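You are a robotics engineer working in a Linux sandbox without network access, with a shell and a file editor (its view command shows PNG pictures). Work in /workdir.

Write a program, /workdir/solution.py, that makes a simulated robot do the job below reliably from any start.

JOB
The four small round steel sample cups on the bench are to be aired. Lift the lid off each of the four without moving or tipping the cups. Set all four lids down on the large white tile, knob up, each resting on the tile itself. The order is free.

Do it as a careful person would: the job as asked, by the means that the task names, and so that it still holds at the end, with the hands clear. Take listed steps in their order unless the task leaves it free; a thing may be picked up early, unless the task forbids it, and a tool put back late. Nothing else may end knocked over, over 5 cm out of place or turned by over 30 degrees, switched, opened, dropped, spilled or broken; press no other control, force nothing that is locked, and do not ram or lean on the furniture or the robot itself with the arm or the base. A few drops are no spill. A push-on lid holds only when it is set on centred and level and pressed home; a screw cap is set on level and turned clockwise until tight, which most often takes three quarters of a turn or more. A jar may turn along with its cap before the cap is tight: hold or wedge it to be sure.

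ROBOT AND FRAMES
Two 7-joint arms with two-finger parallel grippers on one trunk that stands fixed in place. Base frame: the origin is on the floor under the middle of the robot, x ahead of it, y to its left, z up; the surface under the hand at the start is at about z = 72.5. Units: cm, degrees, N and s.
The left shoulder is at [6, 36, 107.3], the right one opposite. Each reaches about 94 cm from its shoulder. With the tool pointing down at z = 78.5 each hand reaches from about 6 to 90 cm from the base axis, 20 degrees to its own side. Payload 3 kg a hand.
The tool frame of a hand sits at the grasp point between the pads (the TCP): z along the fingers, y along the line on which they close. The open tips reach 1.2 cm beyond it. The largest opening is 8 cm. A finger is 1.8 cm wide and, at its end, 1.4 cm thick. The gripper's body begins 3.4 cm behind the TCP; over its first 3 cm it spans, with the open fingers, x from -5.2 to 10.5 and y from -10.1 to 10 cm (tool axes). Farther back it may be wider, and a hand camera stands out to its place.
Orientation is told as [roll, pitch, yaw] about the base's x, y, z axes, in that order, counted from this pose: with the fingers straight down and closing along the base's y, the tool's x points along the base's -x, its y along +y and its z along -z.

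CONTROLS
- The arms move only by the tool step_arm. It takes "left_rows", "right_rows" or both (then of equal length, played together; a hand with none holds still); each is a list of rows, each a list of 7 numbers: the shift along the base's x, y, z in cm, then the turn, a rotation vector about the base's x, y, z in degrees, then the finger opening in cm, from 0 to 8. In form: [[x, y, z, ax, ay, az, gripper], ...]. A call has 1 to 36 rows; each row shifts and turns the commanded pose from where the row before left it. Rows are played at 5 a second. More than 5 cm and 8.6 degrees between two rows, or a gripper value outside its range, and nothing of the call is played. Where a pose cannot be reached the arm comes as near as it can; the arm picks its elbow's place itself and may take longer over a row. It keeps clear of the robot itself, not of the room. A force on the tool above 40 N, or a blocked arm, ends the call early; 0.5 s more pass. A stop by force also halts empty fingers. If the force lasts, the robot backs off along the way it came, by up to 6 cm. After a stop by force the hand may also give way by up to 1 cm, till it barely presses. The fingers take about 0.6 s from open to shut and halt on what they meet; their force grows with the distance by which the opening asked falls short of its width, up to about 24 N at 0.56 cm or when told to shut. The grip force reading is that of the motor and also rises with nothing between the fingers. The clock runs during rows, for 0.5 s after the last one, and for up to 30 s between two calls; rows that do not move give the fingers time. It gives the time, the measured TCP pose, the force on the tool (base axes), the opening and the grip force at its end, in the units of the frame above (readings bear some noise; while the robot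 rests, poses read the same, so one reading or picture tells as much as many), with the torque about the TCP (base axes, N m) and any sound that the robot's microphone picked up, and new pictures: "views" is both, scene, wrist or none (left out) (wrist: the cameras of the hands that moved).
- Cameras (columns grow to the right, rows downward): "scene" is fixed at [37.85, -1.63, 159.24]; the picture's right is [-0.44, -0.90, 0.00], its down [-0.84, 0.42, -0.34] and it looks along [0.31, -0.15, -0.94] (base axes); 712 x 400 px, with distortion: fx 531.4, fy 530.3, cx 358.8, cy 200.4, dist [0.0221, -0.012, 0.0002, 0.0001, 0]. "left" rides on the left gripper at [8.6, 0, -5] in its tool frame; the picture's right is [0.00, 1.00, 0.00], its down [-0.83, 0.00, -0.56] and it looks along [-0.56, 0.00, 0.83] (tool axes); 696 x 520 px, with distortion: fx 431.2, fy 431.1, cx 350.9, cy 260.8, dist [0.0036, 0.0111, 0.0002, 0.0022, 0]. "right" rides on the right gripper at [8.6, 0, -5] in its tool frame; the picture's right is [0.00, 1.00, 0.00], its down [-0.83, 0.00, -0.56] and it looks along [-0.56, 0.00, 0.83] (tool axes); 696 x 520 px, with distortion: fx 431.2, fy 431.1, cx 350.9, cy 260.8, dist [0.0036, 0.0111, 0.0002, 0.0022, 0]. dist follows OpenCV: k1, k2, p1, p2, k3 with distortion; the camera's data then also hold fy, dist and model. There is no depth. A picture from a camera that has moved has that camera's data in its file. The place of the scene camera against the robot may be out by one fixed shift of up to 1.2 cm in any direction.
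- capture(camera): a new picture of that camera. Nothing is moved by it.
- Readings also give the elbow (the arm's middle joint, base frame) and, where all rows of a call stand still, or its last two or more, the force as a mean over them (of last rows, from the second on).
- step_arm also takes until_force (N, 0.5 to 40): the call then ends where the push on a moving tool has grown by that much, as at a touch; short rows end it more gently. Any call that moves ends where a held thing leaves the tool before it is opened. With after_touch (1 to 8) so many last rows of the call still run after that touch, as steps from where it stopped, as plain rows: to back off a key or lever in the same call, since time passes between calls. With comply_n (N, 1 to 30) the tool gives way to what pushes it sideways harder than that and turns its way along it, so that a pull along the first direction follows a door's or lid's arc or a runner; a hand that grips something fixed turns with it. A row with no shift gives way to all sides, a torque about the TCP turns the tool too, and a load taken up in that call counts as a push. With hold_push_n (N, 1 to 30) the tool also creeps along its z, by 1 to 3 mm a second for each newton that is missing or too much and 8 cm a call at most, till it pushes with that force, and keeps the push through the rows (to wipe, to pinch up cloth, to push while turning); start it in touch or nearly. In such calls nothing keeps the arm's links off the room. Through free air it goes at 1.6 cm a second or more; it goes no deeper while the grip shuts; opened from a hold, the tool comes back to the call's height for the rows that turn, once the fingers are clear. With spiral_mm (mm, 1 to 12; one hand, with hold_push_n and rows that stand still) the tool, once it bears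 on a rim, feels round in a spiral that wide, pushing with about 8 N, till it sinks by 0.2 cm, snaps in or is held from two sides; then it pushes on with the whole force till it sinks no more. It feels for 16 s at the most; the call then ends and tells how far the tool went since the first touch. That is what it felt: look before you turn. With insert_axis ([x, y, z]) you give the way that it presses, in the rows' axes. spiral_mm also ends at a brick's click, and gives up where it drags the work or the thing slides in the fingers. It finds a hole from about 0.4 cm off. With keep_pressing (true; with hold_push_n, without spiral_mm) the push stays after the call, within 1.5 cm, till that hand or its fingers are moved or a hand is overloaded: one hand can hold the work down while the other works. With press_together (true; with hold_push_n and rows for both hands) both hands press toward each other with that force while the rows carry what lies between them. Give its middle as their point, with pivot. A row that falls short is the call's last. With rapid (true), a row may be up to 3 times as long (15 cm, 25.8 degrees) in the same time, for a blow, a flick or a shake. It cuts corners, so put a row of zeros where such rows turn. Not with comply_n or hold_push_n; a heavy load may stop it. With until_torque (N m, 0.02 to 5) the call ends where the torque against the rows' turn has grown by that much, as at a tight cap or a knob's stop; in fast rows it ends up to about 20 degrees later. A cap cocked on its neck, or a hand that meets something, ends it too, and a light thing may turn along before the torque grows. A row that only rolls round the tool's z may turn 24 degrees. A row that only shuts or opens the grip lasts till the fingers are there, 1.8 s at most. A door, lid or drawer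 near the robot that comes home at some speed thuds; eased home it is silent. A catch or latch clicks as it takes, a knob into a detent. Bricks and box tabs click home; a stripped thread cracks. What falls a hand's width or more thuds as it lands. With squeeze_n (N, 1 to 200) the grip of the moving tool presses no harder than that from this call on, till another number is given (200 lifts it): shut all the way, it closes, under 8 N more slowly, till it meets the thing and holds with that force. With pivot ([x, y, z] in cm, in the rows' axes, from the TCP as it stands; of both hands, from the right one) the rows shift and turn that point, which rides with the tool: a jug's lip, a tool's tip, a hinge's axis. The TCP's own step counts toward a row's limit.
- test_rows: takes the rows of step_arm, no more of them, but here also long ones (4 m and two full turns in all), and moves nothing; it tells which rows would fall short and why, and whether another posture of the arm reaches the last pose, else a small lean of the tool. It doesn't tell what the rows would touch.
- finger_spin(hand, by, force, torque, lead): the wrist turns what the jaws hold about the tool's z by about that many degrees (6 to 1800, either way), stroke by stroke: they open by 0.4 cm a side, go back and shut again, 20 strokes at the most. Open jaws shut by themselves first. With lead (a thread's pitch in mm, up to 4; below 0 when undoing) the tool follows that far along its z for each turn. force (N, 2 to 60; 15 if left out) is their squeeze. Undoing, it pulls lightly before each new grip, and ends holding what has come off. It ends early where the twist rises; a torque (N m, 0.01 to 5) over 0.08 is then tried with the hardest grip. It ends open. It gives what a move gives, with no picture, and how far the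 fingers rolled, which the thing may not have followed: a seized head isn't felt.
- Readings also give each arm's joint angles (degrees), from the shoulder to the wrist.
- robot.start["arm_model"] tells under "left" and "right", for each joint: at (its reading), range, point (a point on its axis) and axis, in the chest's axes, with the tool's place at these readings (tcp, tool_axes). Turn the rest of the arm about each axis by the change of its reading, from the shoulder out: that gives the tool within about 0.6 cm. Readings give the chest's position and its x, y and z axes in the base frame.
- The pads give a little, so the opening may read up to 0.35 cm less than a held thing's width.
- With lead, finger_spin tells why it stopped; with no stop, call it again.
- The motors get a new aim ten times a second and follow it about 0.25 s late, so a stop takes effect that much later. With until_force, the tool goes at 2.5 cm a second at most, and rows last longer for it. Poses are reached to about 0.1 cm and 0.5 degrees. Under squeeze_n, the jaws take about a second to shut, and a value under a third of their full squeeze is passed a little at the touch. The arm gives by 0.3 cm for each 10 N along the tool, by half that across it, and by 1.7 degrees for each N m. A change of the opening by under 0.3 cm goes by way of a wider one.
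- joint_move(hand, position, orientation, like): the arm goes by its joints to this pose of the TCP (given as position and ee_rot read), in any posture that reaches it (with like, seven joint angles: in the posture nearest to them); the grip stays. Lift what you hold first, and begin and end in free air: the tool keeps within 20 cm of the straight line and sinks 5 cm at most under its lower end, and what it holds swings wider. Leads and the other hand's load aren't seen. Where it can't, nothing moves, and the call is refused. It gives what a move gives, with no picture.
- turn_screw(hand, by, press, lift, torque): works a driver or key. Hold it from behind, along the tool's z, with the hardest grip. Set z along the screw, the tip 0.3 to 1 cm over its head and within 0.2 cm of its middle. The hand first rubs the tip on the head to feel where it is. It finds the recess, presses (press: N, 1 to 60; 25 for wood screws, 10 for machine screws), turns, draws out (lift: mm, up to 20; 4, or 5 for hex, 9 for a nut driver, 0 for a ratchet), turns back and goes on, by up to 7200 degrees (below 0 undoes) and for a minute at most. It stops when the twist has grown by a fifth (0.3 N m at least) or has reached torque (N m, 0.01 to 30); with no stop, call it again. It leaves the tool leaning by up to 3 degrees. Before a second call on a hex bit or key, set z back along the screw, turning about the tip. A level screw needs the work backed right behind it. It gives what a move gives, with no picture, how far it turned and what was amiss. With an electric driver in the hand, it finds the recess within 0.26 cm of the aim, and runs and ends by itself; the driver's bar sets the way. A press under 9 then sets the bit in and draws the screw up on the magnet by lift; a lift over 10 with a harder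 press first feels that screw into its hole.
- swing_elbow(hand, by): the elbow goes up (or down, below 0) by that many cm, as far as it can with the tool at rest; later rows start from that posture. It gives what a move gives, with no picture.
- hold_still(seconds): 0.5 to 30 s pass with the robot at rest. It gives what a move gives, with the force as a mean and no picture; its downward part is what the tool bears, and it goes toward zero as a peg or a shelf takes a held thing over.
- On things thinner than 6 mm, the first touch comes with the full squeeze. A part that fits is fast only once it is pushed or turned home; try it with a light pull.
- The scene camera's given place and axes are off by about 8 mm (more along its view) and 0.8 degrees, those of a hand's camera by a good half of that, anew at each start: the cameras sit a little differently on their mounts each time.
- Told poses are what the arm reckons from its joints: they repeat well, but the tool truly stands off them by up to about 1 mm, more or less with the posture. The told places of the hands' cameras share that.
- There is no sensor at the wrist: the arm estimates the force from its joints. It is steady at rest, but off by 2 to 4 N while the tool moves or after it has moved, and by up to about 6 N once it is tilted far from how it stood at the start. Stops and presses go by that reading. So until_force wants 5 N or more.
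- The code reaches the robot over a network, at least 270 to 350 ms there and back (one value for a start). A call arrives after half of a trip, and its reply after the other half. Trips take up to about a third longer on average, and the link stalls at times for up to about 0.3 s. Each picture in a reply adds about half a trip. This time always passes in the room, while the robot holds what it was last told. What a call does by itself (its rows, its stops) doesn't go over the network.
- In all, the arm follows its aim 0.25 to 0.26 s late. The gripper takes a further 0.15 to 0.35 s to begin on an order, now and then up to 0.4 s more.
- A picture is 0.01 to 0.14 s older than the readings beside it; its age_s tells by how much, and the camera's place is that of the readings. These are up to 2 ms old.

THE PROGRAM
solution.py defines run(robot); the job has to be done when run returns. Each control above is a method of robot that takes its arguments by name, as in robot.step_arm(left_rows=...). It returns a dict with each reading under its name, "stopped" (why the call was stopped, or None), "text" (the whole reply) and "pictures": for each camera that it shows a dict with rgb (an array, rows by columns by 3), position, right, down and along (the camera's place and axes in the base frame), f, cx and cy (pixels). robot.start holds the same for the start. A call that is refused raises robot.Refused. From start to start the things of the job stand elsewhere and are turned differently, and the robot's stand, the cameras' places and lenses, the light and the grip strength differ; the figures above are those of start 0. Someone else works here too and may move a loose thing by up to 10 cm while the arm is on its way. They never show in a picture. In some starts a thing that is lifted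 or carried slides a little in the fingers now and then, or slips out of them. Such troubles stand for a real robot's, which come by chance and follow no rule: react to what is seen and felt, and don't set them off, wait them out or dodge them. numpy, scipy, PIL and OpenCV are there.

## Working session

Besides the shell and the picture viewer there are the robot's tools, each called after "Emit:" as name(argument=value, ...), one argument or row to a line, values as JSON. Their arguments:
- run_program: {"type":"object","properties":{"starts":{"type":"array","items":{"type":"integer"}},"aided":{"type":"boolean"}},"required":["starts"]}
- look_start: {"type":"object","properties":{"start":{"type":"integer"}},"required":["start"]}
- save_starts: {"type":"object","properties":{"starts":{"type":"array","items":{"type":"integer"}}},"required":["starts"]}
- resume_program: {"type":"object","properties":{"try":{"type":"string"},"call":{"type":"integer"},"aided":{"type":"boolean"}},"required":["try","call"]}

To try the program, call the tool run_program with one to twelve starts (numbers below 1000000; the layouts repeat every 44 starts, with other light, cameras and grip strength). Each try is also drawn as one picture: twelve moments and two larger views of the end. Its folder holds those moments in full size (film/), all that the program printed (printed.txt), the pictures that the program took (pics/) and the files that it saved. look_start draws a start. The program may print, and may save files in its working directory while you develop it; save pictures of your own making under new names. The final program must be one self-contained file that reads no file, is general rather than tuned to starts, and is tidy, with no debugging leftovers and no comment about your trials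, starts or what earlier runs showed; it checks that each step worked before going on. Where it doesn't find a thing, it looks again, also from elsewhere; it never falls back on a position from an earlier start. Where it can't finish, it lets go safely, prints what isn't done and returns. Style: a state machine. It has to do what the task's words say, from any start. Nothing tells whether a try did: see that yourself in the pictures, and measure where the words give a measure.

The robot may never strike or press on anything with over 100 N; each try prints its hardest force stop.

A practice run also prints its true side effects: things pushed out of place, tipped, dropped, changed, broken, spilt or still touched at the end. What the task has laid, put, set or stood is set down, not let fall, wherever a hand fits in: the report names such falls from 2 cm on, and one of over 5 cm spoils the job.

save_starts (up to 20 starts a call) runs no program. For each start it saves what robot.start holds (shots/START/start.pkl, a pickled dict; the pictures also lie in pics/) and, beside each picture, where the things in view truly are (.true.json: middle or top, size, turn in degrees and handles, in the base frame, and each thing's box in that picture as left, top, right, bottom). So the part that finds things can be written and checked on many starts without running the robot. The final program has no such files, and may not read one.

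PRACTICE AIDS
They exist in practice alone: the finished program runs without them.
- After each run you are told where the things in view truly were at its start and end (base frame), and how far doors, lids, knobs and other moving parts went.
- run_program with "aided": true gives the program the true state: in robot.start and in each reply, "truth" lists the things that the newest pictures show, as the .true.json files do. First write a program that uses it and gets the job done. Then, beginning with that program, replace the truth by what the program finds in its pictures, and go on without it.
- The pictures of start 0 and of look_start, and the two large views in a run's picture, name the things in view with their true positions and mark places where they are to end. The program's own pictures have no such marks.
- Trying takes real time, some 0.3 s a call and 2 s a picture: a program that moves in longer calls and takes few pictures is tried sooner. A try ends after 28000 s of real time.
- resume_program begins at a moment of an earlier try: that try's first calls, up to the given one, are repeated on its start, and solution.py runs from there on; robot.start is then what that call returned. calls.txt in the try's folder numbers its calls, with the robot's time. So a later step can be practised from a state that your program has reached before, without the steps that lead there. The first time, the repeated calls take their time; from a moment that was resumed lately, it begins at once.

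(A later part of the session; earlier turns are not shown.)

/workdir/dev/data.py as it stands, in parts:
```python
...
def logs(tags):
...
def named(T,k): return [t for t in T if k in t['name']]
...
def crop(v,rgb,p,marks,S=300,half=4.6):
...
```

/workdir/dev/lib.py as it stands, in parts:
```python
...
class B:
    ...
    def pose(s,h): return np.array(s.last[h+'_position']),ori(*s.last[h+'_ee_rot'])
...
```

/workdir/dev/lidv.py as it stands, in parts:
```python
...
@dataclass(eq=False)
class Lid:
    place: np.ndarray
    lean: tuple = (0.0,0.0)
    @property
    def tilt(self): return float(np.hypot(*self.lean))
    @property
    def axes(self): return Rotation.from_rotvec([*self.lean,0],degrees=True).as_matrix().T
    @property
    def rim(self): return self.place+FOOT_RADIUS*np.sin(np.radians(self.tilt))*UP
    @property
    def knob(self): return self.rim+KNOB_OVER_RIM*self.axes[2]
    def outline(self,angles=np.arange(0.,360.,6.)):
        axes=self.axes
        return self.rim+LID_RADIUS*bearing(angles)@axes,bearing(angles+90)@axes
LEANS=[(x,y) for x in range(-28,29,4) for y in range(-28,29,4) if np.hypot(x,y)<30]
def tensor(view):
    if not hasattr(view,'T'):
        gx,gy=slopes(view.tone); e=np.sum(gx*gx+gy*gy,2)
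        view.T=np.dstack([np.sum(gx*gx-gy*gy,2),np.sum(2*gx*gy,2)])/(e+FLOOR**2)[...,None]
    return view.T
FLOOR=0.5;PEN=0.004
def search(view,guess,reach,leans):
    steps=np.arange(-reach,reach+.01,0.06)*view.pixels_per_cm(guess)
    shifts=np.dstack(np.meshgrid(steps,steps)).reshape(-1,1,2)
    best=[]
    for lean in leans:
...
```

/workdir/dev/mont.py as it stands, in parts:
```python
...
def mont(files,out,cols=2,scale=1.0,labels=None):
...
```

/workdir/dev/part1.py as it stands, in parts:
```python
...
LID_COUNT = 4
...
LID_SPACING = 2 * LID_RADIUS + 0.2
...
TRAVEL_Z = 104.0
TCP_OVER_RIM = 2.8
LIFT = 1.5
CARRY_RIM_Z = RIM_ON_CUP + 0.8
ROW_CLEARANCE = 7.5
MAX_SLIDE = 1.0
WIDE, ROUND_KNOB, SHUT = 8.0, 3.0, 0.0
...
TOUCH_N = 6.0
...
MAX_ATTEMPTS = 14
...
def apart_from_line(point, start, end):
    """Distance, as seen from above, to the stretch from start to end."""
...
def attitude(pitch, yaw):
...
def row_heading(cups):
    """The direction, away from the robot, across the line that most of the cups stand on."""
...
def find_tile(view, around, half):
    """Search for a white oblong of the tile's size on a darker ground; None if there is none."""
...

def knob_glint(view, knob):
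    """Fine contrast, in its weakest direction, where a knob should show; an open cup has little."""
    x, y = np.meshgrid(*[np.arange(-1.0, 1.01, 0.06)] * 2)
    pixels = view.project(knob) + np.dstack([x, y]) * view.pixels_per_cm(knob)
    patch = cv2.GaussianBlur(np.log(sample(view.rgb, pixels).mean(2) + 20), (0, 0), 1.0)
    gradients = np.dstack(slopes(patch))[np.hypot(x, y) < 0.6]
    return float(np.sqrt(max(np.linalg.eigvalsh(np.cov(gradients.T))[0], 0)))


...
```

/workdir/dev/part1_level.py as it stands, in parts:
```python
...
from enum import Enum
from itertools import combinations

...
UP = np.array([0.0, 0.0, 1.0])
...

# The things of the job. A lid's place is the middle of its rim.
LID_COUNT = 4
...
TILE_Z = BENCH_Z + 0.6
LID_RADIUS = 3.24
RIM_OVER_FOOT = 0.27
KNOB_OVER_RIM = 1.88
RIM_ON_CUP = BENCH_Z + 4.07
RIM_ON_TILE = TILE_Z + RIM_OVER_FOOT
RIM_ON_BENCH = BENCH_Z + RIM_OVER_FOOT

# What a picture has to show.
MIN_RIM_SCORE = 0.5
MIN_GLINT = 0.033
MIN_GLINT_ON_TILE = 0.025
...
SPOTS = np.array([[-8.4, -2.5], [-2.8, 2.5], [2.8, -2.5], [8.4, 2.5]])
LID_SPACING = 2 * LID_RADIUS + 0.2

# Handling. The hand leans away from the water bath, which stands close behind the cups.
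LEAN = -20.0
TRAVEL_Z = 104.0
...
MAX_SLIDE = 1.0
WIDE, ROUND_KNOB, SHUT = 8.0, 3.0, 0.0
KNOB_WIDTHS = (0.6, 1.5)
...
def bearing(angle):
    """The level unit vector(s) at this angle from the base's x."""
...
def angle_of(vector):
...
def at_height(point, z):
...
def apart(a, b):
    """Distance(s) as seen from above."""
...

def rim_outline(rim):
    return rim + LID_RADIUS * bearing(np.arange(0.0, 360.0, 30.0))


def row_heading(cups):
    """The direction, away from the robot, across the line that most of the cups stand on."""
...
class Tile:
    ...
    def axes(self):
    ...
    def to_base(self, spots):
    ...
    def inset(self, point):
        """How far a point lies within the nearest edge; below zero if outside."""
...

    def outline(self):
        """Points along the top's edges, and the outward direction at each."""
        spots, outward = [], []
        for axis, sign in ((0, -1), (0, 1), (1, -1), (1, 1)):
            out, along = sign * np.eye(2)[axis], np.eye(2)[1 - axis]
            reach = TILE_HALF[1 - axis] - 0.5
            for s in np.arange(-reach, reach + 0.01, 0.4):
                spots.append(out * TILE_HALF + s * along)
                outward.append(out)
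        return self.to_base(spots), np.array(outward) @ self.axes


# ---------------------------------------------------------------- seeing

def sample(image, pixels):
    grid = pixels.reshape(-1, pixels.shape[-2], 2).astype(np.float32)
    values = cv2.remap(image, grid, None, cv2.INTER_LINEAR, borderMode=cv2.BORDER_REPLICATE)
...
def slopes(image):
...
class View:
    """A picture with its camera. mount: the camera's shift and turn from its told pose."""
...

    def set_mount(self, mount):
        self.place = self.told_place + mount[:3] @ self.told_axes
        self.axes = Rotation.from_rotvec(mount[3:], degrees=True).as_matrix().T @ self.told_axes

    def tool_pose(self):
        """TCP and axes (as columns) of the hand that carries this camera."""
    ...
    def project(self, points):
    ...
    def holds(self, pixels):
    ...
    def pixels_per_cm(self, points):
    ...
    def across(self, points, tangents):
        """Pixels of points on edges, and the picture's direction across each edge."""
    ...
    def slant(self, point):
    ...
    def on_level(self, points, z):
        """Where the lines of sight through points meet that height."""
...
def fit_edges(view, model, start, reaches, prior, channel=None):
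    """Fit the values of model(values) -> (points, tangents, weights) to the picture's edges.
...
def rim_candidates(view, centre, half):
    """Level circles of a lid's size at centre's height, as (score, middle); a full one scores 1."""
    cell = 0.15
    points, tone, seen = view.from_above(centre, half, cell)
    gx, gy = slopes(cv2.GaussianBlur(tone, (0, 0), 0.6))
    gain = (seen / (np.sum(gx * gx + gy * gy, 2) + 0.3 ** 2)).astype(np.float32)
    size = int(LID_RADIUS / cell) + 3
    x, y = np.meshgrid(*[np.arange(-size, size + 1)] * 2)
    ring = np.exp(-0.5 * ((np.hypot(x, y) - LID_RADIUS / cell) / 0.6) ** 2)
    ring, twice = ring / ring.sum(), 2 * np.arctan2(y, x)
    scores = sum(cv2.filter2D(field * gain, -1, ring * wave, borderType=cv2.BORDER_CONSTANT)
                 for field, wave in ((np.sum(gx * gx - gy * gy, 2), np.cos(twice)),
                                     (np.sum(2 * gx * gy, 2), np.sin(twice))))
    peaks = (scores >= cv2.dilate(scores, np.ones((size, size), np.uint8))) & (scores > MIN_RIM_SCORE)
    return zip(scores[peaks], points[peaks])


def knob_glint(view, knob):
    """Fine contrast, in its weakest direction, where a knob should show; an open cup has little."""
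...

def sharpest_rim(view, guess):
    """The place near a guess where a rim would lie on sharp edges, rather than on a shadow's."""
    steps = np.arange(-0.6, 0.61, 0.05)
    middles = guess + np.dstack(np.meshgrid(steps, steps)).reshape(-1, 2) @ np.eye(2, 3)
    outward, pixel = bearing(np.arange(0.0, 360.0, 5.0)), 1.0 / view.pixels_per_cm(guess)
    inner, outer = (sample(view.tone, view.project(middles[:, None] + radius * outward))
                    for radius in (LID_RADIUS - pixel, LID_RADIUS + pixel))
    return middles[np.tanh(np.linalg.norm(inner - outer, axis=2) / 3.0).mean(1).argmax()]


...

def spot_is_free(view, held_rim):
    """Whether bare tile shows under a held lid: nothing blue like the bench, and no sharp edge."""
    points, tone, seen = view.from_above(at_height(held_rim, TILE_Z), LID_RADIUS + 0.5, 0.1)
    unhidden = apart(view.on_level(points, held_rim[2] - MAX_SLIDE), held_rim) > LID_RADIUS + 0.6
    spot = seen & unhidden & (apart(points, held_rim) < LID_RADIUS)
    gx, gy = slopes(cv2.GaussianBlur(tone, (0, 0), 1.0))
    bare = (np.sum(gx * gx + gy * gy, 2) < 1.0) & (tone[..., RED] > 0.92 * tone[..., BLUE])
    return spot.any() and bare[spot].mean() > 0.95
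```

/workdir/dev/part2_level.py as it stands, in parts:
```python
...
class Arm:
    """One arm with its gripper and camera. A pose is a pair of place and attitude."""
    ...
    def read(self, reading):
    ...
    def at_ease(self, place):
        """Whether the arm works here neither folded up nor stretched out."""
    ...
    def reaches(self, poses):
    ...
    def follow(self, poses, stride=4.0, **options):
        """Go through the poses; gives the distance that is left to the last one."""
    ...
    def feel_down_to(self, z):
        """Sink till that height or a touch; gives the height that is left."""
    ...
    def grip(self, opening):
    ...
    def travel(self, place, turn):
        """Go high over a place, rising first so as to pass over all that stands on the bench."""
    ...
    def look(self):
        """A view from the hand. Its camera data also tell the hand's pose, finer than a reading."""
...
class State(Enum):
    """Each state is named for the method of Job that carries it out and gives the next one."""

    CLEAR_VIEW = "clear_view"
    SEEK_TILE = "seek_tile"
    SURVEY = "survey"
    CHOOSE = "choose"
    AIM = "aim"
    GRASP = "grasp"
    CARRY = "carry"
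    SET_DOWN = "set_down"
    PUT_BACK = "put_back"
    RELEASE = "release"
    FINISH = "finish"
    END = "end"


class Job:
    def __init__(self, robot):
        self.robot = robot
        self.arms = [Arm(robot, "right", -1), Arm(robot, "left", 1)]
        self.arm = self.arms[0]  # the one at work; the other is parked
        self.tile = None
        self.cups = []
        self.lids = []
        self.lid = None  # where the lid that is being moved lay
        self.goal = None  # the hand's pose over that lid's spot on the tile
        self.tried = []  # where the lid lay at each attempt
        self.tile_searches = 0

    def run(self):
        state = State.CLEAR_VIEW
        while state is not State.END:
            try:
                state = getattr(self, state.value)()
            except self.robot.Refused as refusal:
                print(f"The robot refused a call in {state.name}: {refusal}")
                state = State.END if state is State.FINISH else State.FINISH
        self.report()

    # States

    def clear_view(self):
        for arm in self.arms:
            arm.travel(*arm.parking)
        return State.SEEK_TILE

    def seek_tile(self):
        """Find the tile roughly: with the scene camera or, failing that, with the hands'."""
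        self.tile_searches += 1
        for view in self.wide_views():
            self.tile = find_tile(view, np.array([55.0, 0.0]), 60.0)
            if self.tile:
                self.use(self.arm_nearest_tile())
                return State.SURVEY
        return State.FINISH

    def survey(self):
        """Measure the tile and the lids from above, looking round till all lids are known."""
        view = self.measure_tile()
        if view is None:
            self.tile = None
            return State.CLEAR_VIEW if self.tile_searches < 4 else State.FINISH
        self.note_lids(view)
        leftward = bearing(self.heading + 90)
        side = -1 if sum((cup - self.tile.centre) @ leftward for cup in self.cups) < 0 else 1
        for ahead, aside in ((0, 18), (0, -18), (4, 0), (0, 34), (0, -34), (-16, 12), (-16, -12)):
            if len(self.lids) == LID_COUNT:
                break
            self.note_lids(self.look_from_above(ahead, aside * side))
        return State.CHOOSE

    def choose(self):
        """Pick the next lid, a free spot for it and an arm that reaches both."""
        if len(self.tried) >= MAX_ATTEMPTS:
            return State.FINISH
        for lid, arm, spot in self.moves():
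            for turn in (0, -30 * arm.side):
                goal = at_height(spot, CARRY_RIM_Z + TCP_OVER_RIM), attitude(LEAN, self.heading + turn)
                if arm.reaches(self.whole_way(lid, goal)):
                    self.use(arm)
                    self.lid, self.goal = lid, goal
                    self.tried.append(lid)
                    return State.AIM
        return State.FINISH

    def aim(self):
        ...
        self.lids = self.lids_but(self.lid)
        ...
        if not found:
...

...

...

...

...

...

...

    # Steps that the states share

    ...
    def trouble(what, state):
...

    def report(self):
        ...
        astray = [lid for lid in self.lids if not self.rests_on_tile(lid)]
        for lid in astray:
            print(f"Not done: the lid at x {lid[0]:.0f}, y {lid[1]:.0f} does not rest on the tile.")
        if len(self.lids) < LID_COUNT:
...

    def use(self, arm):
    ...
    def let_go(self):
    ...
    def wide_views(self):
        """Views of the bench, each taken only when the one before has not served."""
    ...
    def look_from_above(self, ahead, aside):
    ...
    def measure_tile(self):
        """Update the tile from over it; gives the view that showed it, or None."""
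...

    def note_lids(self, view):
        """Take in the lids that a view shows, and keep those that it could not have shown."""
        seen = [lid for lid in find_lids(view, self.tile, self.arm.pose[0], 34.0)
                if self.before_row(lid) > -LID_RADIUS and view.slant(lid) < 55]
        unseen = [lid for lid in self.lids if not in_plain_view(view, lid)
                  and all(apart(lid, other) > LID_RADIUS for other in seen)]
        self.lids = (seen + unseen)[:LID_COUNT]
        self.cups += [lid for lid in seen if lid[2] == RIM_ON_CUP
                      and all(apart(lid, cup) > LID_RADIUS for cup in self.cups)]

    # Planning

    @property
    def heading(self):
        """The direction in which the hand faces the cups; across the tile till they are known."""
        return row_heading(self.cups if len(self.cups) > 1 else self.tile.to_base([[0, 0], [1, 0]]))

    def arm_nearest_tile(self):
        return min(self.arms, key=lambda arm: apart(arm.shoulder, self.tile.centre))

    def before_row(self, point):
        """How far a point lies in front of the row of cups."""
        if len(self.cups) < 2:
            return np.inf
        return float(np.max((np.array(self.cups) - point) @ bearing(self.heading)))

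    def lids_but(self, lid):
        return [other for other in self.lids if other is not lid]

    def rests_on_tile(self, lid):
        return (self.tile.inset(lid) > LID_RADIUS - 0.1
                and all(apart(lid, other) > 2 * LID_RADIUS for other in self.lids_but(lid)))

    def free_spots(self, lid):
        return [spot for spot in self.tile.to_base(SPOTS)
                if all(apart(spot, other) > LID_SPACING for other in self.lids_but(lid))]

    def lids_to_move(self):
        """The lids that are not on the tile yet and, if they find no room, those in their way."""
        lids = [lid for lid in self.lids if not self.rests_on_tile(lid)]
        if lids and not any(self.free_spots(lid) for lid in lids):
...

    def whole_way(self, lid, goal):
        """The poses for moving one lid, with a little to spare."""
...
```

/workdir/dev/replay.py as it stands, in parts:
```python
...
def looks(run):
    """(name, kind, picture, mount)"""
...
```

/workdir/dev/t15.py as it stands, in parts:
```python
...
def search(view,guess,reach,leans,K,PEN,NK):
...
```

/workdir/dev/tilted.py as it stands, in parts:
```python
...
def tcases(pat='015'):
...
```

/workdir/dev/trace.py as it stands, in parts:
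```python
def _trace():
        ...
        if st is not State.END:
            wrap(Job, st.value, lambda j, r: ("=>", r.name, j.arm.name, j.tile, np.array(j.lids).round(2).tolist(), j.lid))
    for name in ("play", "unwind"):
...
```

```bash
cd /workdir/dev && python - <<'EOF'
s=open('part1_level.py').read()
s=s.replace("# The things of the job. A lid's place is the middle of its rim.","# The things of the job.")
s=s.replace("RIM_OVER_FOOT = 0.27\n","FOOT_RADIUS = 2.3\nKNOB_RADIUS = 0.55\nRIM_OVER_FOOT = 0.27\n")
s=s.replace("MIN_RIM_SCORE = 0.5\n","MIN_RIM_SCORE = 0.3\nMIN_LID_SCORE = 0.3\n")
s=s.replace('''
# What a picture has to show.''','''# How a lid may lie: level or, after a fall, propped on the tile's edge or on another lid.
LEVEL = (0, 0)
LEANS = [(x, y) for x in range(-25, 26, 5) for y in range(-25, 26, 5) if np.hypot(x, y) < 30]

# What a picture has to show.''')
s=s.replace("LEAN = -20.0","HAND_PITCH = -20.0").replace("8.0, 3.0, 0.0","8.0, 2.3, 0.0")
s=s.replace('''def rim_outline(rim):
    return rim + LID_RADIUS * bearing(np.arange(0.0, 360.0, 30.0))


''','')
s=s.replace('''    def outline(self):
        """Points along the top's''','''    def off_spots(self, point):
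        return float(apart(self.to_base(SPOTS), point).min())

    def outline(self):
        """Points along the top's''')
s=s.replace('''

# ---------------------------------------------------------------- seeing
''','''

class Lid:
    """A lid that lies knob up.

    place: the middle of its rim, at the height that this has when the lid lies level.
    lean: its turn from level, about x and y."""

    def __init__(self, place, lean=LEVEL):
        self.place, self.lean = place, lean
        self.on_cup = place[2] == RIM_ON_CUP
        self.tilt = float(np.hypot(*lean))
        self.axes = Rotation.from_rotvec([*lean, 0], degrees=True).as_matrix().T
        self.rim = place + FOOT_RADIUS * np.sin(np.radians(self.tilt)) * UP
        self.knob = self.rim + KNOB_OVER_RIM * self.axes[2]
        self.low_side = place + 5.0 * at_height(self.axes[2], 0.0)

    def outline(self, angles=range(0, 360, 6)):
        """Points on the rim, and its direction at each."""
        outward = bearing(angles) @ self.axes
        return self.rim + LID_RADIUS * outward, np.cross(self.axes[2], outward)


# ---------------------------------------------------------------- seeing
''')
s=s.replace('''    def set_mount(self, mount):''','''    @cached_property
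    def edge_field(self):
        """Each pixel's edge strength, 0 to 1, times the cosine and sine of twice the edge's normal."""
        gx, gy = slopes(self.tone)
        energy = np.sum(gx * gx + gy * gy, 2, keepdims=True) + 1e-6
        twice = np.dstack([np.sum(gx * gx - gy * gy, 2), np.sum(2 * gx * gy, 2)]) / energy
        return twice * np.tanh(np.sqrt(energy))

    def set_mount(self, mount):''')
s=s.replace("from itertools","from functools import cached_property\nfrom itertools")
s=s.replace('''"""Level circles of a lid's size at centre's height, as (score, middle); a full one scores 1."""''','''"""The middles of what may be level circles of a lid's size, at centre's height."""''')
s=s.replace("    return zip(scores[peaks], points[peaks])","    return points[peaks]")
old=s[s.index("def sharpest_rim("):s.index("def spot_is_free(")]
new='''def match_lid(view, guess, reach, leans):
    """The lid near a guess whose rim and knob lie best on the picture's edges, and its score."""
    steps = np.arange(-reach, reach + 0.01, 0.08)
    shifts = np.dstack(np.meshgrid(steps, steps)).reshape(-1, 1, 2)
    ring = bearing(range(0, 360, 18))[:, :2]

    def seen_at(point, lean):
        """The lid with that lean whose middle shows where the point does."""
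        return Lid(at_height(view.on_level(point, Lid(guess.place, lean).rim[2]), guess.place[2]), lean)

    matches = []
    for lean in leans:
        lid = seen_at(guess.rim, lean)
        pixels, normals = view.across(*lid.outline())
        pixels = np.r_[pixels, view.project(lid.knob) + ring * KNOB_RADIUS * view.pixels_per_cm(lid.knob)]
        x, y = np.r_[normals, ring].T
        edges = sample(view.edge_field, pixels + shifts * view.pixels_per_cm(lid.rim))
        scores = np.tensordot(edges, np.c_[x * x - y * y, 2 * x * y]) / len(pixels) - 0.003 * lid.tilt
        matches.append((seen_at(lid.rim + shifts[scores.argmax(), 0] @ view.axes[:2], lean), scores.max()))
    return max(matches, key=lambda match: match[1])


def fit_lid(view, guess):
    """Refine a lid's pose; also gives the share of the rim's near half that is borne out."""
    turn = np.arange(-180.0, 180.0, 4.0)
    turn = turn[np.abs(turn) <= (180 if view.slant(guess.rim) < 45 else 110)]
    angles = angle_of(view.place - guess.rim) + turn
    start = np.r_[guess.place[:2], guess.lean]
    leeway = np.repeat([1.0, 5.0 if guess.tilt > 1 else 0.01], 2)

    def lid(values):
        return Lid(at_height(values, guess.place[2]), values[2:])

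    values, borne = fit_edges(view, lambda v: (*lid(v).outline(angles), 1.0), start, (0.18, 0.1),
                              lambda v: (v - start) / leeway)
    return lid(values), borne[np.abs(turn) <= 90].mean()


def lid_matches(view, tile, around, half):
    """All that looks like a lid on a cup, the tile or the bench, as (lid, score)."""
    for z in (RIM_ON_CUP, RIM_ON_TILE, RIM_ON_BENCH):
        side = 1 if z == RIM_ON_TILE else -1
        for middle in rim_candidates(view, at_height(around, z), half):
            if side * tile.inset(view.on_level(middle, RIM_ON_TILE)) < -2.0:
                continue
            level = z == RIM_ON_CUP or tile.off_spots(middle) < SPOT_RADIUS
            lid, score = match_lid(view, Lid(middle), 1.2, [LEVEL] if level else LEANS)
            if score > MIN_LID_SCORE and side * tile.inset(lid.low_side) > 0:
                yield lid, score


def find_lids(view, tile, around, radius):
    """The lids round a place, surest first. Of matches on one line of sight, the best counts."""
    matches = []
    for lid, _ in sorted(lid_matches(view, tile, around, radius + 8.0), key=lambda match: -match[1]):
        if all(apart(view.on_level(lid.rim, other.rim[2]), other.rim) > LID_RADIUS for other in matches):
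            matches.append(lid)
    lids = [fit_lid(view, lid)[0] for lid in matches
            if apart(lid.rim, around) < radius and view.holds(view.project(lid.outline()[0])).all()]
    return [lid for lid in lids if knob_glint(view, lid.knob) > (MIN_GLINT if lid.on_cup else MIN_GLINT_ON_TILE)]


def in_plain_view(view, lid):
    """Whether this lid would show whole in a hand camera's picture, clear of the fingers."""
    pixels = view.project(lid.outline()[0])
    return view.holds(pixels).all() and pixels[:, 1].max() < 0.7 * len(view.rgb) and view.slant(lid.rim) < 48


'''
s=s.replace(old,new)
s=s.replace("LID_SPACING = 2","SPOT_RADIUS = 1.2\nLID_SPACING = 2")
open('part1.py','w').write(s)
EOF
cat > t16.py <<'EOF'
from tilted import *
from data import logs,named
import re,ast,time
from multiprocessing import Pool
def items():
    for n,l,v,tile,L in tcases():
        if l['tag']!='near': yield 'T'+n,l['tag'],l['pic'],l['mount'],tile,[np.array(t['centre'])-UP for t in L],[t['tilt'] for t in L]
    for n,l,m,T in logs(('over','look')):
        t=named(T,'tile'); tile=Tile(at_height(t[0]['centre'],TILE_Z),t[0]['yaw']) if t else Tile(np.array([0,0,TILE_Z]),0)
        L=named(T,'cup lid'); yield n,'survey' if l['tag']=='over' else 'aim',l['pic'],m,tile,[np.array(t['centre'])-UP for t in L],[0]*4
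    for d in sorted(glob.glob('/workdir/runs/014*')):
        r=os.path.basename(d);S=[x for x in open(d+'/trace.txt') if x.startswith('survey')];k=0
        for n,kind,p,m in looks(r):
            if kind=='aim':k+=1
            if kind!='survey' or (r.endswith('86') and k>8):continue
            x=S[k];c=[float(q) for q in re.search(r'array\(\[(.*?)\]',x)[1].split(',')];a=float(re.search(r'float64\((.*?)\)',x)[1])
            L=[np.array(q) for q in ast.literal_eval(re.search(r'\[\[.*\]\]',x)[0])]
            if r.endswith('86'):L=[np.array([70.8,17.8,76.57]) if apart(q,[73.5,19.2])<2 else np.array([62.3,14.5,72.77]) if apart(q,[59.2,11.2])<2 else q for q in L]
            yield r[9:]+':'+n,'survey',p,m,Tile(np.array(c),a),L,[0]*4
def job(it):
    n,kind,p,m,tile,L,tl=it;v=View(p,m);tcp,ax=v.tool_pose();t0=time.time();out=[]
    for lid,s in lid_matches(v,tile,tcp,42 if kind=='survey' else 17):
        f,b=fit_lid(v,lid)
        out.append(dict(lid=f,s=s,b=b,g=knob_glint(v,f.knob),holds=v.holds(v.project(f.outline()[0])).all(),slant=v.slant(f.rim)))
    return dict(n=n,kind=kind,L=L,tl=tl,out=out,eye=v.place,tcp=tcp,t=time.time()-t0,plain=[in_plain_view(v,Lid(q)) for q in L],p=p,m=m,tile=tile)
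if __name__=='__main__':
    with Pool(2) as P:R=P.map(job,list(items()),4)
    pickle.dump(R,open('M.pkl','wb'));print(len(R),np.mean([r['t'] for r in R]),max(r['t'] for r in R),np.mean([len(r['out']) for r in R]))
EOF
export OMP_NUM_THREADS=1 OPENBLAS_NUM_THREADS=1; python - <<'EOF'
from t16 import *
for i,it in enumerate(items()):
    if i in(0,4,30):
        r=job(it);v=View(it[2],it[3]);print(r['n'],r['kind'],r['t'],len(r['out']),[len(rim_candidates(v,at_height(r['tcp'],z),42 if r['kind']=='survey' else 17)) for z in(RIM_ON_CUP,RIM_ON_BENCH)])
    if i>30:break
EOF
```

```text
T0:0 survey 4.547580718994141 11 [11, 11]
T0:4 aim 1.0855541229248047 4 [4, 3]
T2:3 survey 3.7766032218933105 13 [10, 10]
```

```bash
cd /workdir/dev && export OMP_NUM_THREADS=1 OPENBLAS_NUM_THREADS=1; time python t16.py
cat > t17.py <<'EOF'
from tilted import *
R=pickle.load(open('M.pkl','rb'))
def lv(eye,p,z): return eye+(p-eye)*(z-eye[2])/(p[2]-eye[2])
from collections import defaultdict
S=defaultdict(list);FP=[];ims=[];lab=[]
for r in R:
    eye=r['eye'];kept=[]
    for o in sorted(r['out'],key=lambda o:-o['s']):
        l=o['lid'];o['true']=any(np.linalg.norm(l.rim-q)<1.4 for q in r['L'])
        riv=[k for k in kept if apart(lv(eye,l.rim,k['lid'].rim[2]),k['lid'].rim)<LID_RADIUS]
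        if not riv:kept.append(o)
        elif riv[0]['true'] and not o['true'] and o['holds'] and o['slant']<55 and 'm' not in riv[0]: riv[0]['m']=1;S[r['kind'],'margin',round(riv[0]['lid'].place[2])].append(riv[0]['s']-o['s'])
    kept=[o for o in kept if o['holds'] and o['slant']<55 and apart(o['lid'].rim,r['tcp'])<(34 if r['kind']=='survey' else 9)]
    for o in kept:
        z=round(o['lid'].place[2])
        if o['true']:
            for k in 'sbg':S[r['kind'],k,z].append(o[k])
        elif o['g']>(.033 if z==77 else .025):FP.append((r,o))
    for q,pl,t in zip(r['L'],r['plain'],r['tl']):
        if pl and apart(q,r['tcp'])<(33 if r['kind']=='survey' else 5) and not any(np.linalg.norm(o['lid'].rim-q)<1.4 for o in kept):print('MISS',r['n'],r['kind'],q,t)
for k in sorted(S):print(k,len(S[k]),np.sort(S[k])[:6].round(3).tolist(),'med %.2f'%np.median(S[k]))
print(len(FP))
for r,o in sorted(FP,key=lambda e:-e[1]['s'])[:40]:
    l=o['lid'];v=View(r['p'],r['m'])
    ims.append(crop(v,r['p']['rgb'],l.rim,[(l.outline()[0][::2],(255,0,0)),(l.knob,(255,0,0))],S=180,half=5));lab.append('%s %s\nz%d t%d s%.2f b%.2f g%.3f'%(r['n'],r['kind'],l.place[2],l.tilt,o['s'],o['b'],o['g']))
mont(ims,'m1.png',10,labels=lab)
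EOF
python t17.py
```

```text
217 3.3533970881167643 8.79023265838623 10.682027649769585
MISS T1:1 survey [61.4  8.5 74.7] 77
MISS T1:4 aim [61.4  8.5 74.7] 77
MISS T11:0 survey [ 56.9 -26.9  73.3] 0
MISS T11:1 survey [ 56.9 -26.9  73.3] 0
MISS T11:2 survey [ 56.9 -26.9  73.3] 0
MISS T11:3 survey [ 56.9 -26.9  73.3] 0
MISS T11:6 aim [ 70.2 -21.9  73.1] 9
MISS T17:0 survey [57.4 -3.3 73.3] 0
MISS T17:1 survey [57.4 -3.3 73.3] 0
MISS T17:2 survey [57.4 -3.3 73.3] 0
MISS T3:0 survey [ 59.8 -13.5  73.3] 0
MISS start40:6 survey [ 63.5 -34.8  73.3] 0
('aim', 'b', 73) 23 [0.467, 0.533, 0.556, 0.578, 0.578, 0.578] med 0.69
('aim', 'b', 77) 65 [0.778, 0.778, 0.778, 0.8, 0.8, 0.822] med 0.93
('aim', 'g', 73) 23 [0.062, 0.066, 0.069, 0.07, 0.079, 0.079] med 0.09
('aim', 'g', 77) 65 [0.047, 0.048, 0.05, 0.05, 0.05, 0.051] med 0.07
('aim', 'margin', 77) 51 [0.004, 0.019, 0.05, 0.065, 0.07, 0.087] med 0.19
('aim', 's', 73) 23 [0.327, 0.329, 0.355, 0.364, 0.407, 0.409] med 0.43
('aim', 's', 77) 65 [0.343, 0.369, 0.39, 0.434, 0.446, 0.448] med 0.54
('survey', 'b', 73) 276 [0.244, 0.289, 0.311, 0.333, 0.333, 0.333] med 0.82
('survey', 'b', 77) 202 [0.667, 0.756, 0.778, 0.8, 0.8, 0.822] med 0.99
('survey', 'g', 73) 276 [0.03, 0.031, 0.031, 0.032, 0.033, 0.033] med 0.05
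('survey', 'g', 77) 202 [0.05, 0.052, 0.052, 0.052, 0.053, 0.053] med 0.07
('survey', 'margin', 73) 12 [0.132, 0.156, 0.164, 0.199, 0.202, 0.228] med 0.23
('survey', 'margin', 77) 225 [0.057, 0.064, 0.073, 0.08, 0.099, 0.103] med 0.25
('survey', 's', 73) 276 [0.336, 0.354, 0.356, 0.358, 0.362, 0.367] med 0.59
('survey', 's', 77) 202 [0.5, 0.508, 0.536, 0.536, 0.544, 0.56] med 0.73
3
real	6m24.512s
user	11m2.797s
sys	0m12.506s
```

View /workdir/dev/m1.png

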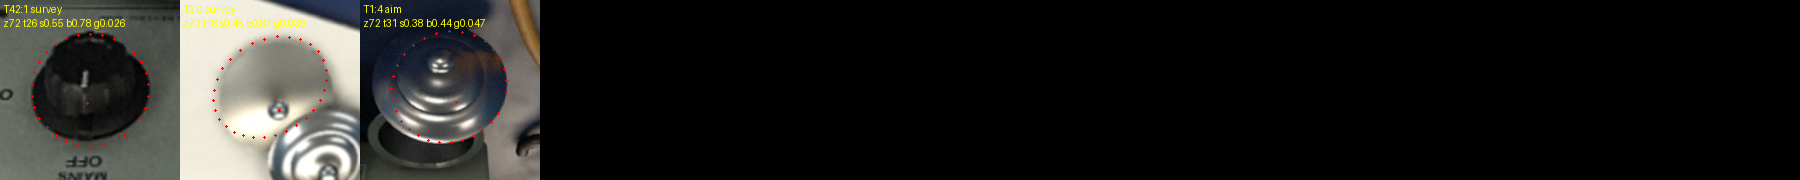

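```bash
cd /workdir/dev && python - <<'EOF'
from tilted import *
R=pickle.load(open('M.pkl','rb'))
for r in R:
    if r['n'] in('start40:6','T3:0'):
        print(r['n'],r['tile'],r['eye'])
        for o in r['out']:
            if r['tile'].inset(o['lid'].rim)>-2:print('  ',o['lid'].rim,'%.0f s%.2f b%.2f g%.3f'%(o['lid'].tilt,o['s'],o['b'],o['g']),o['holds'])
# all false matches that survive the line-of-sight rule, by glint and score
def lv(eye,p,z): return eye+(p-eye)*(z-eye[2])/(p[2]-eye[2])
F=[]
for r in R:
    kept=[]
    for o in sorted(r['out'],key=lambda o:-o['s']):
        l=o['lid']
        if all(apart(lv(r['eye'],l.rim,k.rim[2]),k.rim)>LID_RADIUS for k in kept):
            kept.append(l)
            if o['holds'] and o['slant']<55 and apart(l.rim,r['tcp'])<(34 if r['kind']=='survey' else 9) and not any(np.linalg.norm(l.rim-q)<1.4 for q in r['L']):F.append((round(o['g'],3),round(o['s'],2),round(o['b'],2),round(l.place[2],1),round(l.tilt),r['n'],r['kind']))
print(len(F))
for f in sorted(F,reverse=True)[:22]:print(*f)
EOF
```

```text
T3:0 Tile(centre=array([ 60.35, -17.31,  73.1 ]), angle=np.float64(74.51373551855964)) [ 46.36 -17.49 108.81]
   [ 58.86 -14.22  74.11] 19 s0.45 b0.87 g0.039 True
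   [ 63.11 -10.89  73.76] 10 s0.69 b0.87 g0.057 True
   [ 65.81 -25.52  73.13] 9 s0.40 b0.82 g0.056 True
start40:6 Tile(centre=array([ 60.6, -26.4,  73.1]), angle=-88.0) [ 54.79 -12.46 107.34]
   [ 63.33 -35.01  73.37] 0 s0.57 b0.91 g0.059 False
401
0.047 0.38 0.44 72.8 31 T1:4 aim
0.039 0.45 0.87 73.4 19 T3:0 survey
0.029 0.78 1.0 76.6 0 61:089_left survey
0.028 0.68 1.0 76.6 0 T11:0 survey
0.027 0.69 1.0 76.6 0 110:069_left survey
0.026 0.75 1.0 76.6 0 61:107_left survey
0.026 0.7 1.0 76.6 0 110:050_left survey
0.026 0.57 1.0 76.6 0 T2:0 survey
0.026 0.55 0.78 72.8 27 T42:1 survey
0.025 0.65 1.0 76.6 0 51:084_right survey
0.025 0.63 1.0 76.6 0 start17:19 survey
0.023 0.75 1.0 76.6 0 T17:0 survey
0.023 0.7 1.0 76.6 0 83:046_right survey
0.023 0.68 1.0 76.6 0 T42:0 survey
0.023 0.67 1.0 76.6 0 T3:0 survey
0.023 0.61 1.0 76.6 0 start34:18 survey
0.023 0.53 0.76 72.8 22 start22:1 survey
0.023 0.53 0.69 72.8 19 T17:3 survey
0.022 0.75 1.0 76.6 0 start40:6 survey
0.022 0.7 1.0 76.6 0 110:088_left survey
0.022 0.69 1.0 76.6 0 83:104_right survey
0.022 0.67 1.0 76.6 0 T11:2 survey
```

```bash
cd /workdir/dev && python - <<'EOF'
s=open('part1.py').read()
s=s.replace("MIN_LID_SCORE = 0.3\nMIN_GLINT = 0.033\nMIN_GLINT_ON_TILE = 0.025\n","MIN_LID_SCORE = 0.27\nMIN_GLINT = 0.025\nMIN_GLINT_ON_CUP = 0.036\n")
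s=s.replace('''def knob_glint(view, knob):
    """Fine contrast, in its weakest direction, where a knob should show; an open cup has little."""
    x, y = np.meshgrid(*[np.arange(-1.0, 1.01, 0.06)] * 2)
    pixels = view.project(knob) + np.dstack([x, y]) * view.pixels_per_cm(knob)
''','''def shows_knob(view, lid):
    """Whether there is fine contrast in all directions at the knob's place; an open cup has little."""
    x, y = np.meshgrid(*[np.arange(-1.0, 1.01, 0.06)] * 2)
    pixels = view.project(lid.knob) + np.dstack([x, y]) * view.pixels_per_cm(lid.knob)
''')
s=s.replace('''    return float(np.sqrt(max(np.linalg.eigvalsh(np.cov(gradients.T))[0], 0)))
''','''    glint = np.sqrt(max(np.linalg.eigvalsh(np.cov(gradients.T))[0], 0))
    return glint > (MIN_GLINT_ON_CUP if lid.on_cup else MIN_GLINT)
''')
s=s.replace("if knob_glint(view, lid.knob) > (MIN_GLINT if lid.on_cup else MIN_GLINT_ON_TILE)]","if shows_knob(view, lid)]")
s=s.replace('''                yield lid, score
''','''                # A ring of a lid's dome can pass for the rim of a lid lower down.
                yield lid, score + 0.06 * lid.on_cup
''')
s=s.replace('''

# ---------------------------------------------------------------- seeing
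''','''
    def is_among(self, lids):
        return any(apart(self.rim, other.rim) < LID_RADIUS for other in lids)


# ---------------------------------------------------------------- seeing
''')
open('part1.py','w').write(s)

s=open('part2_level.py').read()
head=s[:s.index("class Job:")]
job='''class Job:
    def __init__(self, robot):
        self.robot = robot
        self.arms = [Arm(robot, "right", -1), Arm(robot, "left", 1)]
        self.arm = self.arms[0]  # the one at work; the other is parked
        self.tile = None
        self.cups = []  # each as the lid that was first seen on it
        self.lids = []
        self.lid = None  # the one that is being moved, as it lay
        self.goal = None  # the hand's pose over that lid's spot on the tile
        self.tried = []  # the lid of each attempt
        self.tile_searches = 0

    def run(self):
        state = State.CLEAR_VIEW
        while state is not State.END:
            try:
                state = getattr(self, state.value)()
            except self.robot.Refused as refusal:
                print(f"The robot refused a call in {state.name}: {refusal}")
                state = State.END if state is State.FINISH else State.FINISH
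        self.report()

    # States

    def clear_view(self):
        for arm in self.arms:
            arm.travel(*arm.parking)
        return State.SEEK_TILE

    def seek_tile(self):
        """Find the tile roughly: with the scene camera or, failing that, with the hands'."""
        self.tile_searches += 1
        for view in self.wide_views():
            self.tile = find_tile(view, np.array([55.0, 0.0]), 60.0)
            if self.tile:
                self.use(self.arm_nearest_tile())
                return State.SURVEY
        return State.FINISH

    def survey(self):
        """Measure the tile and the lids from above, looking round till all lids are known."""
        view = self.measure_tile()
        if view is None:
            self.tile = None
            return State.CLEAR_VIEW if self.tile_searches < 4 else State.FINISH
        self.note_lids(view)
        leftward = bearing(self.heading + 90)
        side = -1 if sum((cup.rim - self.tile.centre) @ leftward for cup in self.cups) < 0 else 1
        for ahead, aside in ((0, 18), (0, -18), (4, 0), (0, 34), (0, -34), (-16, 12), (-16, -12)):
            if len(self.lids) == LID_COUNT:
                break
            self.note_lids(self.look_from_above(ahead, aside * side))
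        return State.CHOOSE

    def choose(self):
        """Pick the next lid, a free spot for it and an arm that reaches both."""
        if len(self.tried) >= MAX_ATTEMPTS:
            return State.FINISH
        for lid, arm, spot in self.moves():
            for turn in (0, -30 * arm.side):
                goal = at_height(spot, CARRY_RIM_Z + TCP_OVER_RIM), attitude(HAND_PITCH, self.heading + turn)
                if arm.reaches(self.whole_way(lid, goal)):
                    self.use(arm)
                    self.lid, self.goal = lid, goal
                    self.tried.append(lid)
                    return State.APPROACH
        return State.FINISH

    def approach(self):
        """Go to the lid and find it again from close by."""
        self.lids.remove(self.lid)
        self.arm.opening = ROUND_KNOB
        if self.arm.follow(self.way_in(self.lid)):
            return self.trouble("the hand did not get to the lid", State.SURVEY)
        found = [lid for lid in find_lids(self.arm.look(), self.tile, self.lid.rim, 6.0)
                 if self.before_row(lid) > -LID_RADIUS and not lid.is_among(self.lids)]
        if not found:
            return self.trouble("the lid is not where it was seen", State.SURVEY)
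        lid = min(found, key=lambda lid: apart(lid.rim, self.lid.rim))
        if np.linalg.norm(lid.rim - self.lid.rim) > 2.5:
            self.lids.append(lid)
            return self.trouble("the lid lies a little way from where it was seen", State.CHOOSE)
        self.lid = lid
        return State.AIM

    def aim(self):
        """Measure the lid once more from just above its knob."""
        left = self.arm.follow([self.pose_at(self.lid, 2.6, 0.5)], 2.0)
        view = self.arm.look()
        self.lid, borne = fit_lid(view, match_lid(view, self.lid, 0.48, [self.lid.lean])[0])
        if left or borne < 0.35 or not shows_knob(view, self.lid):
            return self.trouble("the lid is not under the hand", State.SURVEY)
        return State.GRASP

    def grasp(self):
        poses = [self.pose_at(self.lid, 1.2), self.pose_at(self.lid, -self.height_doubt)]
        if self.arm.follow(poses, 0.5, until_force=TOUCH_N) > 0.55 + 2 * self.height_doubt:
            return self.trouble("the fingers met something above the knob", State.RELEASE)
        self.arm.grip(SHUT)
        if not self.arm.holds_knob:
            return self.trouble("the fingers did not shut on a knob", State.RELEASE)
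        return State.CARRY

    def carry(self):
        lifted, *onward = self.way_over(self.lid, self.goal)
        left = self.arm.follow([lifted], 0.6)
        if self.arm.holds_knob and not left:
            left = self.arm.follow(onward, 2.0)
        if not self.arm.holds_knob:
            return self.trouble("the lid slipped out of the fingers", State.RELEASE)
        if left:
            return self.trouble("the hand did not get to the tile", State.PUT_BACK)
        if not spot_is_free(self.arm.look(), self.goal[0] - TCP_OVER_RIM * UP):
            return self.trouble("there is no bare tile under the lid", State.PUT_BACK)
        return State.SET_DOWN

    def set_down(self):
        beyond = 0.2 + self.height_doubt
        left = self.arm.feel_down_to(RIM_ON_TILE + TCP_OVER_RIM - beyond)
        if self.arm.holds_knob and left > beyond + MAX_SLIDE + 0.2:
            return self.trouble("the lid met something above the tile", State.PUT_BACK)
        return State.RELEASE

    def put_back(self):
        """Return the held lid to where it lay, the one place that is known to take it."""
        way = self.way_over(self.lid, self.arm.pose)
        self.arm.follow(way[::-1], 2.0)
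        if self.arm.holds_knob:
            self.arm.feel_down_to(self.lid.rim[2] + TCP_OVER_RIM - self.height_doubt)
        return State.RELEASE

    def release(self):
        self.let_go()
        return State.SURVEY

    def finish(self):
        if self.arm.holds_knob:
            self.arm.feel_down_to(RIM_ON_BENCH + TCP_OVER_RIM)
        if not self.arm.is_high:
            self.let_go()
            self.arm.travel(*self.arm.pose)
        return State.END

'''
mid=s[s.index("    # Steps that the states share"):s.index("    def note_lids(")]
mid=mid.replace('''        for lid in astray:
            print(f"Not done: the lid at x {lid[0]:.0f}, y {lid[1]:.0f} does not rest on the tile.")''','''        for x, y, _ in (lid.rim for lid in astray):
            print(f"Not done: the lid at x {x:.0f}, y {y:.0f} does not rest on the tile.")''')
tail='''    def note_lids(self, view):
        """Take in the lids that a view shows, and keep those that it could not have shown."""
        seen = [lid for lid in find_lids(view, self.tile, self.arm.pose[0], 34.0)
                if self.before_row(lid) > -LID_RADIUS and view.slant(lid.rim) < 55]
        unseen = [lid for lid in self.lids if not in_plain_view(view, lid) and not lid.is_among(seen)]
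        self.lids = (seen + unseen)[:LID_COUNT]
        self.cups += [lid for lid in seen if lid.on_cup and not lid.is_among(self.cups)]

    # Planning

    @property
    def heading(self):
        """The direction in which the hand faces the cups; across the tile till they are known."""
        cups = [cup.rim for cup in self.cups]
        return row_heading(cups if len(cups) > 1 else self.tile.to_base([[0, 0], [1, 0]]))

    @property
    def height_doubt(self):
        """How far the lid's height may be misjudged; the hand feels that much farther for it."""
        return 0.0 if self.lid.on_cup else 0.3

    def arm_nearest_tile(self):
        return min(self.arms, key=lambda arm: apart(arm.shoulder, self.tile.centre))

    def before_row(self, lid):
        """How far a lid lies in front of the row of cups."""
        if len(self.cups) < 2:
            return np.inf
        return max((cup.rim - lid.rim) @ bearing(self.heading) for cup in self.cups)

    def others(self, lid):
        return [other for other in self.lids if other is not lid]

    def rests_on_tile(self, lid):
        return (self.tile.inset(lid.rim) > LID_RADIUS - 0.2
                and all(apart(lid.rim, other.rim) > 2 * LID_RADIUS for other in self.others(lid)))

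    def free_spots(self, lid):
        return [spot for spot in self.tile.to_base(SPOTS)
                if all(apart(spot, other.rim) > LID_SPACING for other in self.others(lid))]

    def lids_to_move(self):
        """The lids that are not on a spot yet or, if they find no room, those in their way."""
        lids = [lid for lid in self.lids
                if self.tile.off_spots(lid.rim) > SPOT_RADIUS or not self.rests_on_tile(lid)]
        if lids and not any(self.free_spots(lid) for lid in lids):
            return [lid for lid in self.lids if self.tile.off_spots(lid.rim) > SPOT_RADIUS / 2]
        return lids

    def moves(self):
        """Each choice of lid, arm and spot, best first. An arm works from its own side inward."""
        def rank(move):
            lid, arm, spot = move
            inward = bearing(self.heading - 90 * arm.side)
            attempts = sum(apart(lid.rim, old.rim) < 1.5 for old in self.tried)
            astray = 0 if lid.on_cup else self.tile.off_spots(lid.rim)
            return (attempts, -astray, not (arm.at_ease(lid.rim) and arm.at_ease(spot)), arm is not self.arm,
                    lid.rim @ inward, spot @ inward)

        return sorted(((lid, arm, spot) for lid in self.lids_to_move() for arm in self.arms
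                       for spot in self.free_spots(lid)), key=rank)

    def pose_at(self, lid, higher=0.0, back=0.0):
        """The pose that grips this lid's knob, or one higher and farther back."""
        place = lid.knob + (TCP_OVER_RIM - KNOB_OVER_RIM + higher) * UP - back * bearing(self.heading)
        return place, attitude(HAND_PITCH, self.heading)

    def way_in(self, lid):
        """High over the bench, then down to where the hand's camera sees the lid well."""
        place, leaning = self.pose_at(lid, back=8.0)
        return [(at_height(place, TRAVEL_Z), leaning), self.pose_at(lid, 9.0, 3.0)]

    def way_over(self, lid, goal):
        """Up, out of the row and low over the bench to the goal, with room for the lid to slide."""
        rise = RIM_ON_CUP + LIFT - lid.place[2]
        clear = self.pose_at(lid, rise, max(ROW_CLEARANCE - self.before_row(lid), 0))
        way = [self.pose_at(lid, rise), clear, (at_height(goal[0], CARRY_RIM_Z + TCP_OVER_RIM), goal[1])]
        blocked = any(other.on_cup and apart_from_line(other.rim, clear[0], goal[0]) < LID_SPACING
                      for other in self.others(lid))
        return [(place + 3.0 * blocked * UP, turn) for place, turn in way]

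'''+s[s.index("    def whole_way("):]
head=head.replace('    AIM = "aim"\n','    APPROACH = "approach"\n    AIM = "aim"\n')
open('part2.py','w').write(head+job+mid+tail)
t=open('trace.py').read()
t=t.replace("np.array(j.lids).round(2).tolist(), j.lid))","[np.r_[l.rim, l.tilt].round(2).tolist() for l in j.lids], j.lid and np.r_[j.lid.rim, j.lid.tilt]))")
open('trace.py','w').write(t)
EOF
cd ..; cat dev/part1.py dev/part2.py > solution.py; python dev/lint.py; cat dev/summ.py | head -14
cat > dev/plan.py <<'EOF'
import sys,json,glob; sys.path.insert(0,'/workdir')
from solution import *
def layout(s):
    T={}
    for f in glob.glob(f'/workdir/shots/{s}/pics/*.true.json'):
        d=json.load(open(f));d=d if isinstance(d,list) else d.get('things',d)
        for t in d:
            if 'cup lid' in t['name'] or 'white tile' in t['name']:T[tuple(t['centre'])]=t
    return [t for t in T.values() if 'lid' in t['name']],[t for t in T.values() if 'tile' in t['name']]
if __name__=='__main__':
    print([(s,len(layout(s)[0]),len(layout(s)[1])) for s in range(44) if len(layout(s)[0])<4 or not layout(s)[1]])
EOF
python dev/plan.py
```

```text
undefined attrs set()
undefined names set()
used once []
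long lines [] 906
import json,pickle,sys,glob
def truth(s):
    out=[]
    for c in('scene','left','right'):
        for t in json.load(open(f'/workdir/shots/{s}/pics/000_{c}.true.json'))['things']:
            if not any(o['name']==t['name'] and o['centre']==t['centre'] for o in out): out.append(t)
    return out
if __name__=='__main__':
  for s in map(int,sys.argv[1:]):
    d=pickle.load(open(f'shots/{s}/start.pkl','rb'))
    print('==',s,d['left_position'],d['right_position'],d['left_ee_rot'],d['chest position'],d['pictures']['scene']['position'])
    T=truth(s)
    for t in sorted(T,key=lambda t:t['name']):
        if 'lid' in t['name'] or 'tile' in t['name'] or 'bath' in t['name']:print('  ',t['name'],t['centre'],t.get('size'),t.get('yaw'),t.get('foot_top_z'),t.get('axis',''))
[]
```

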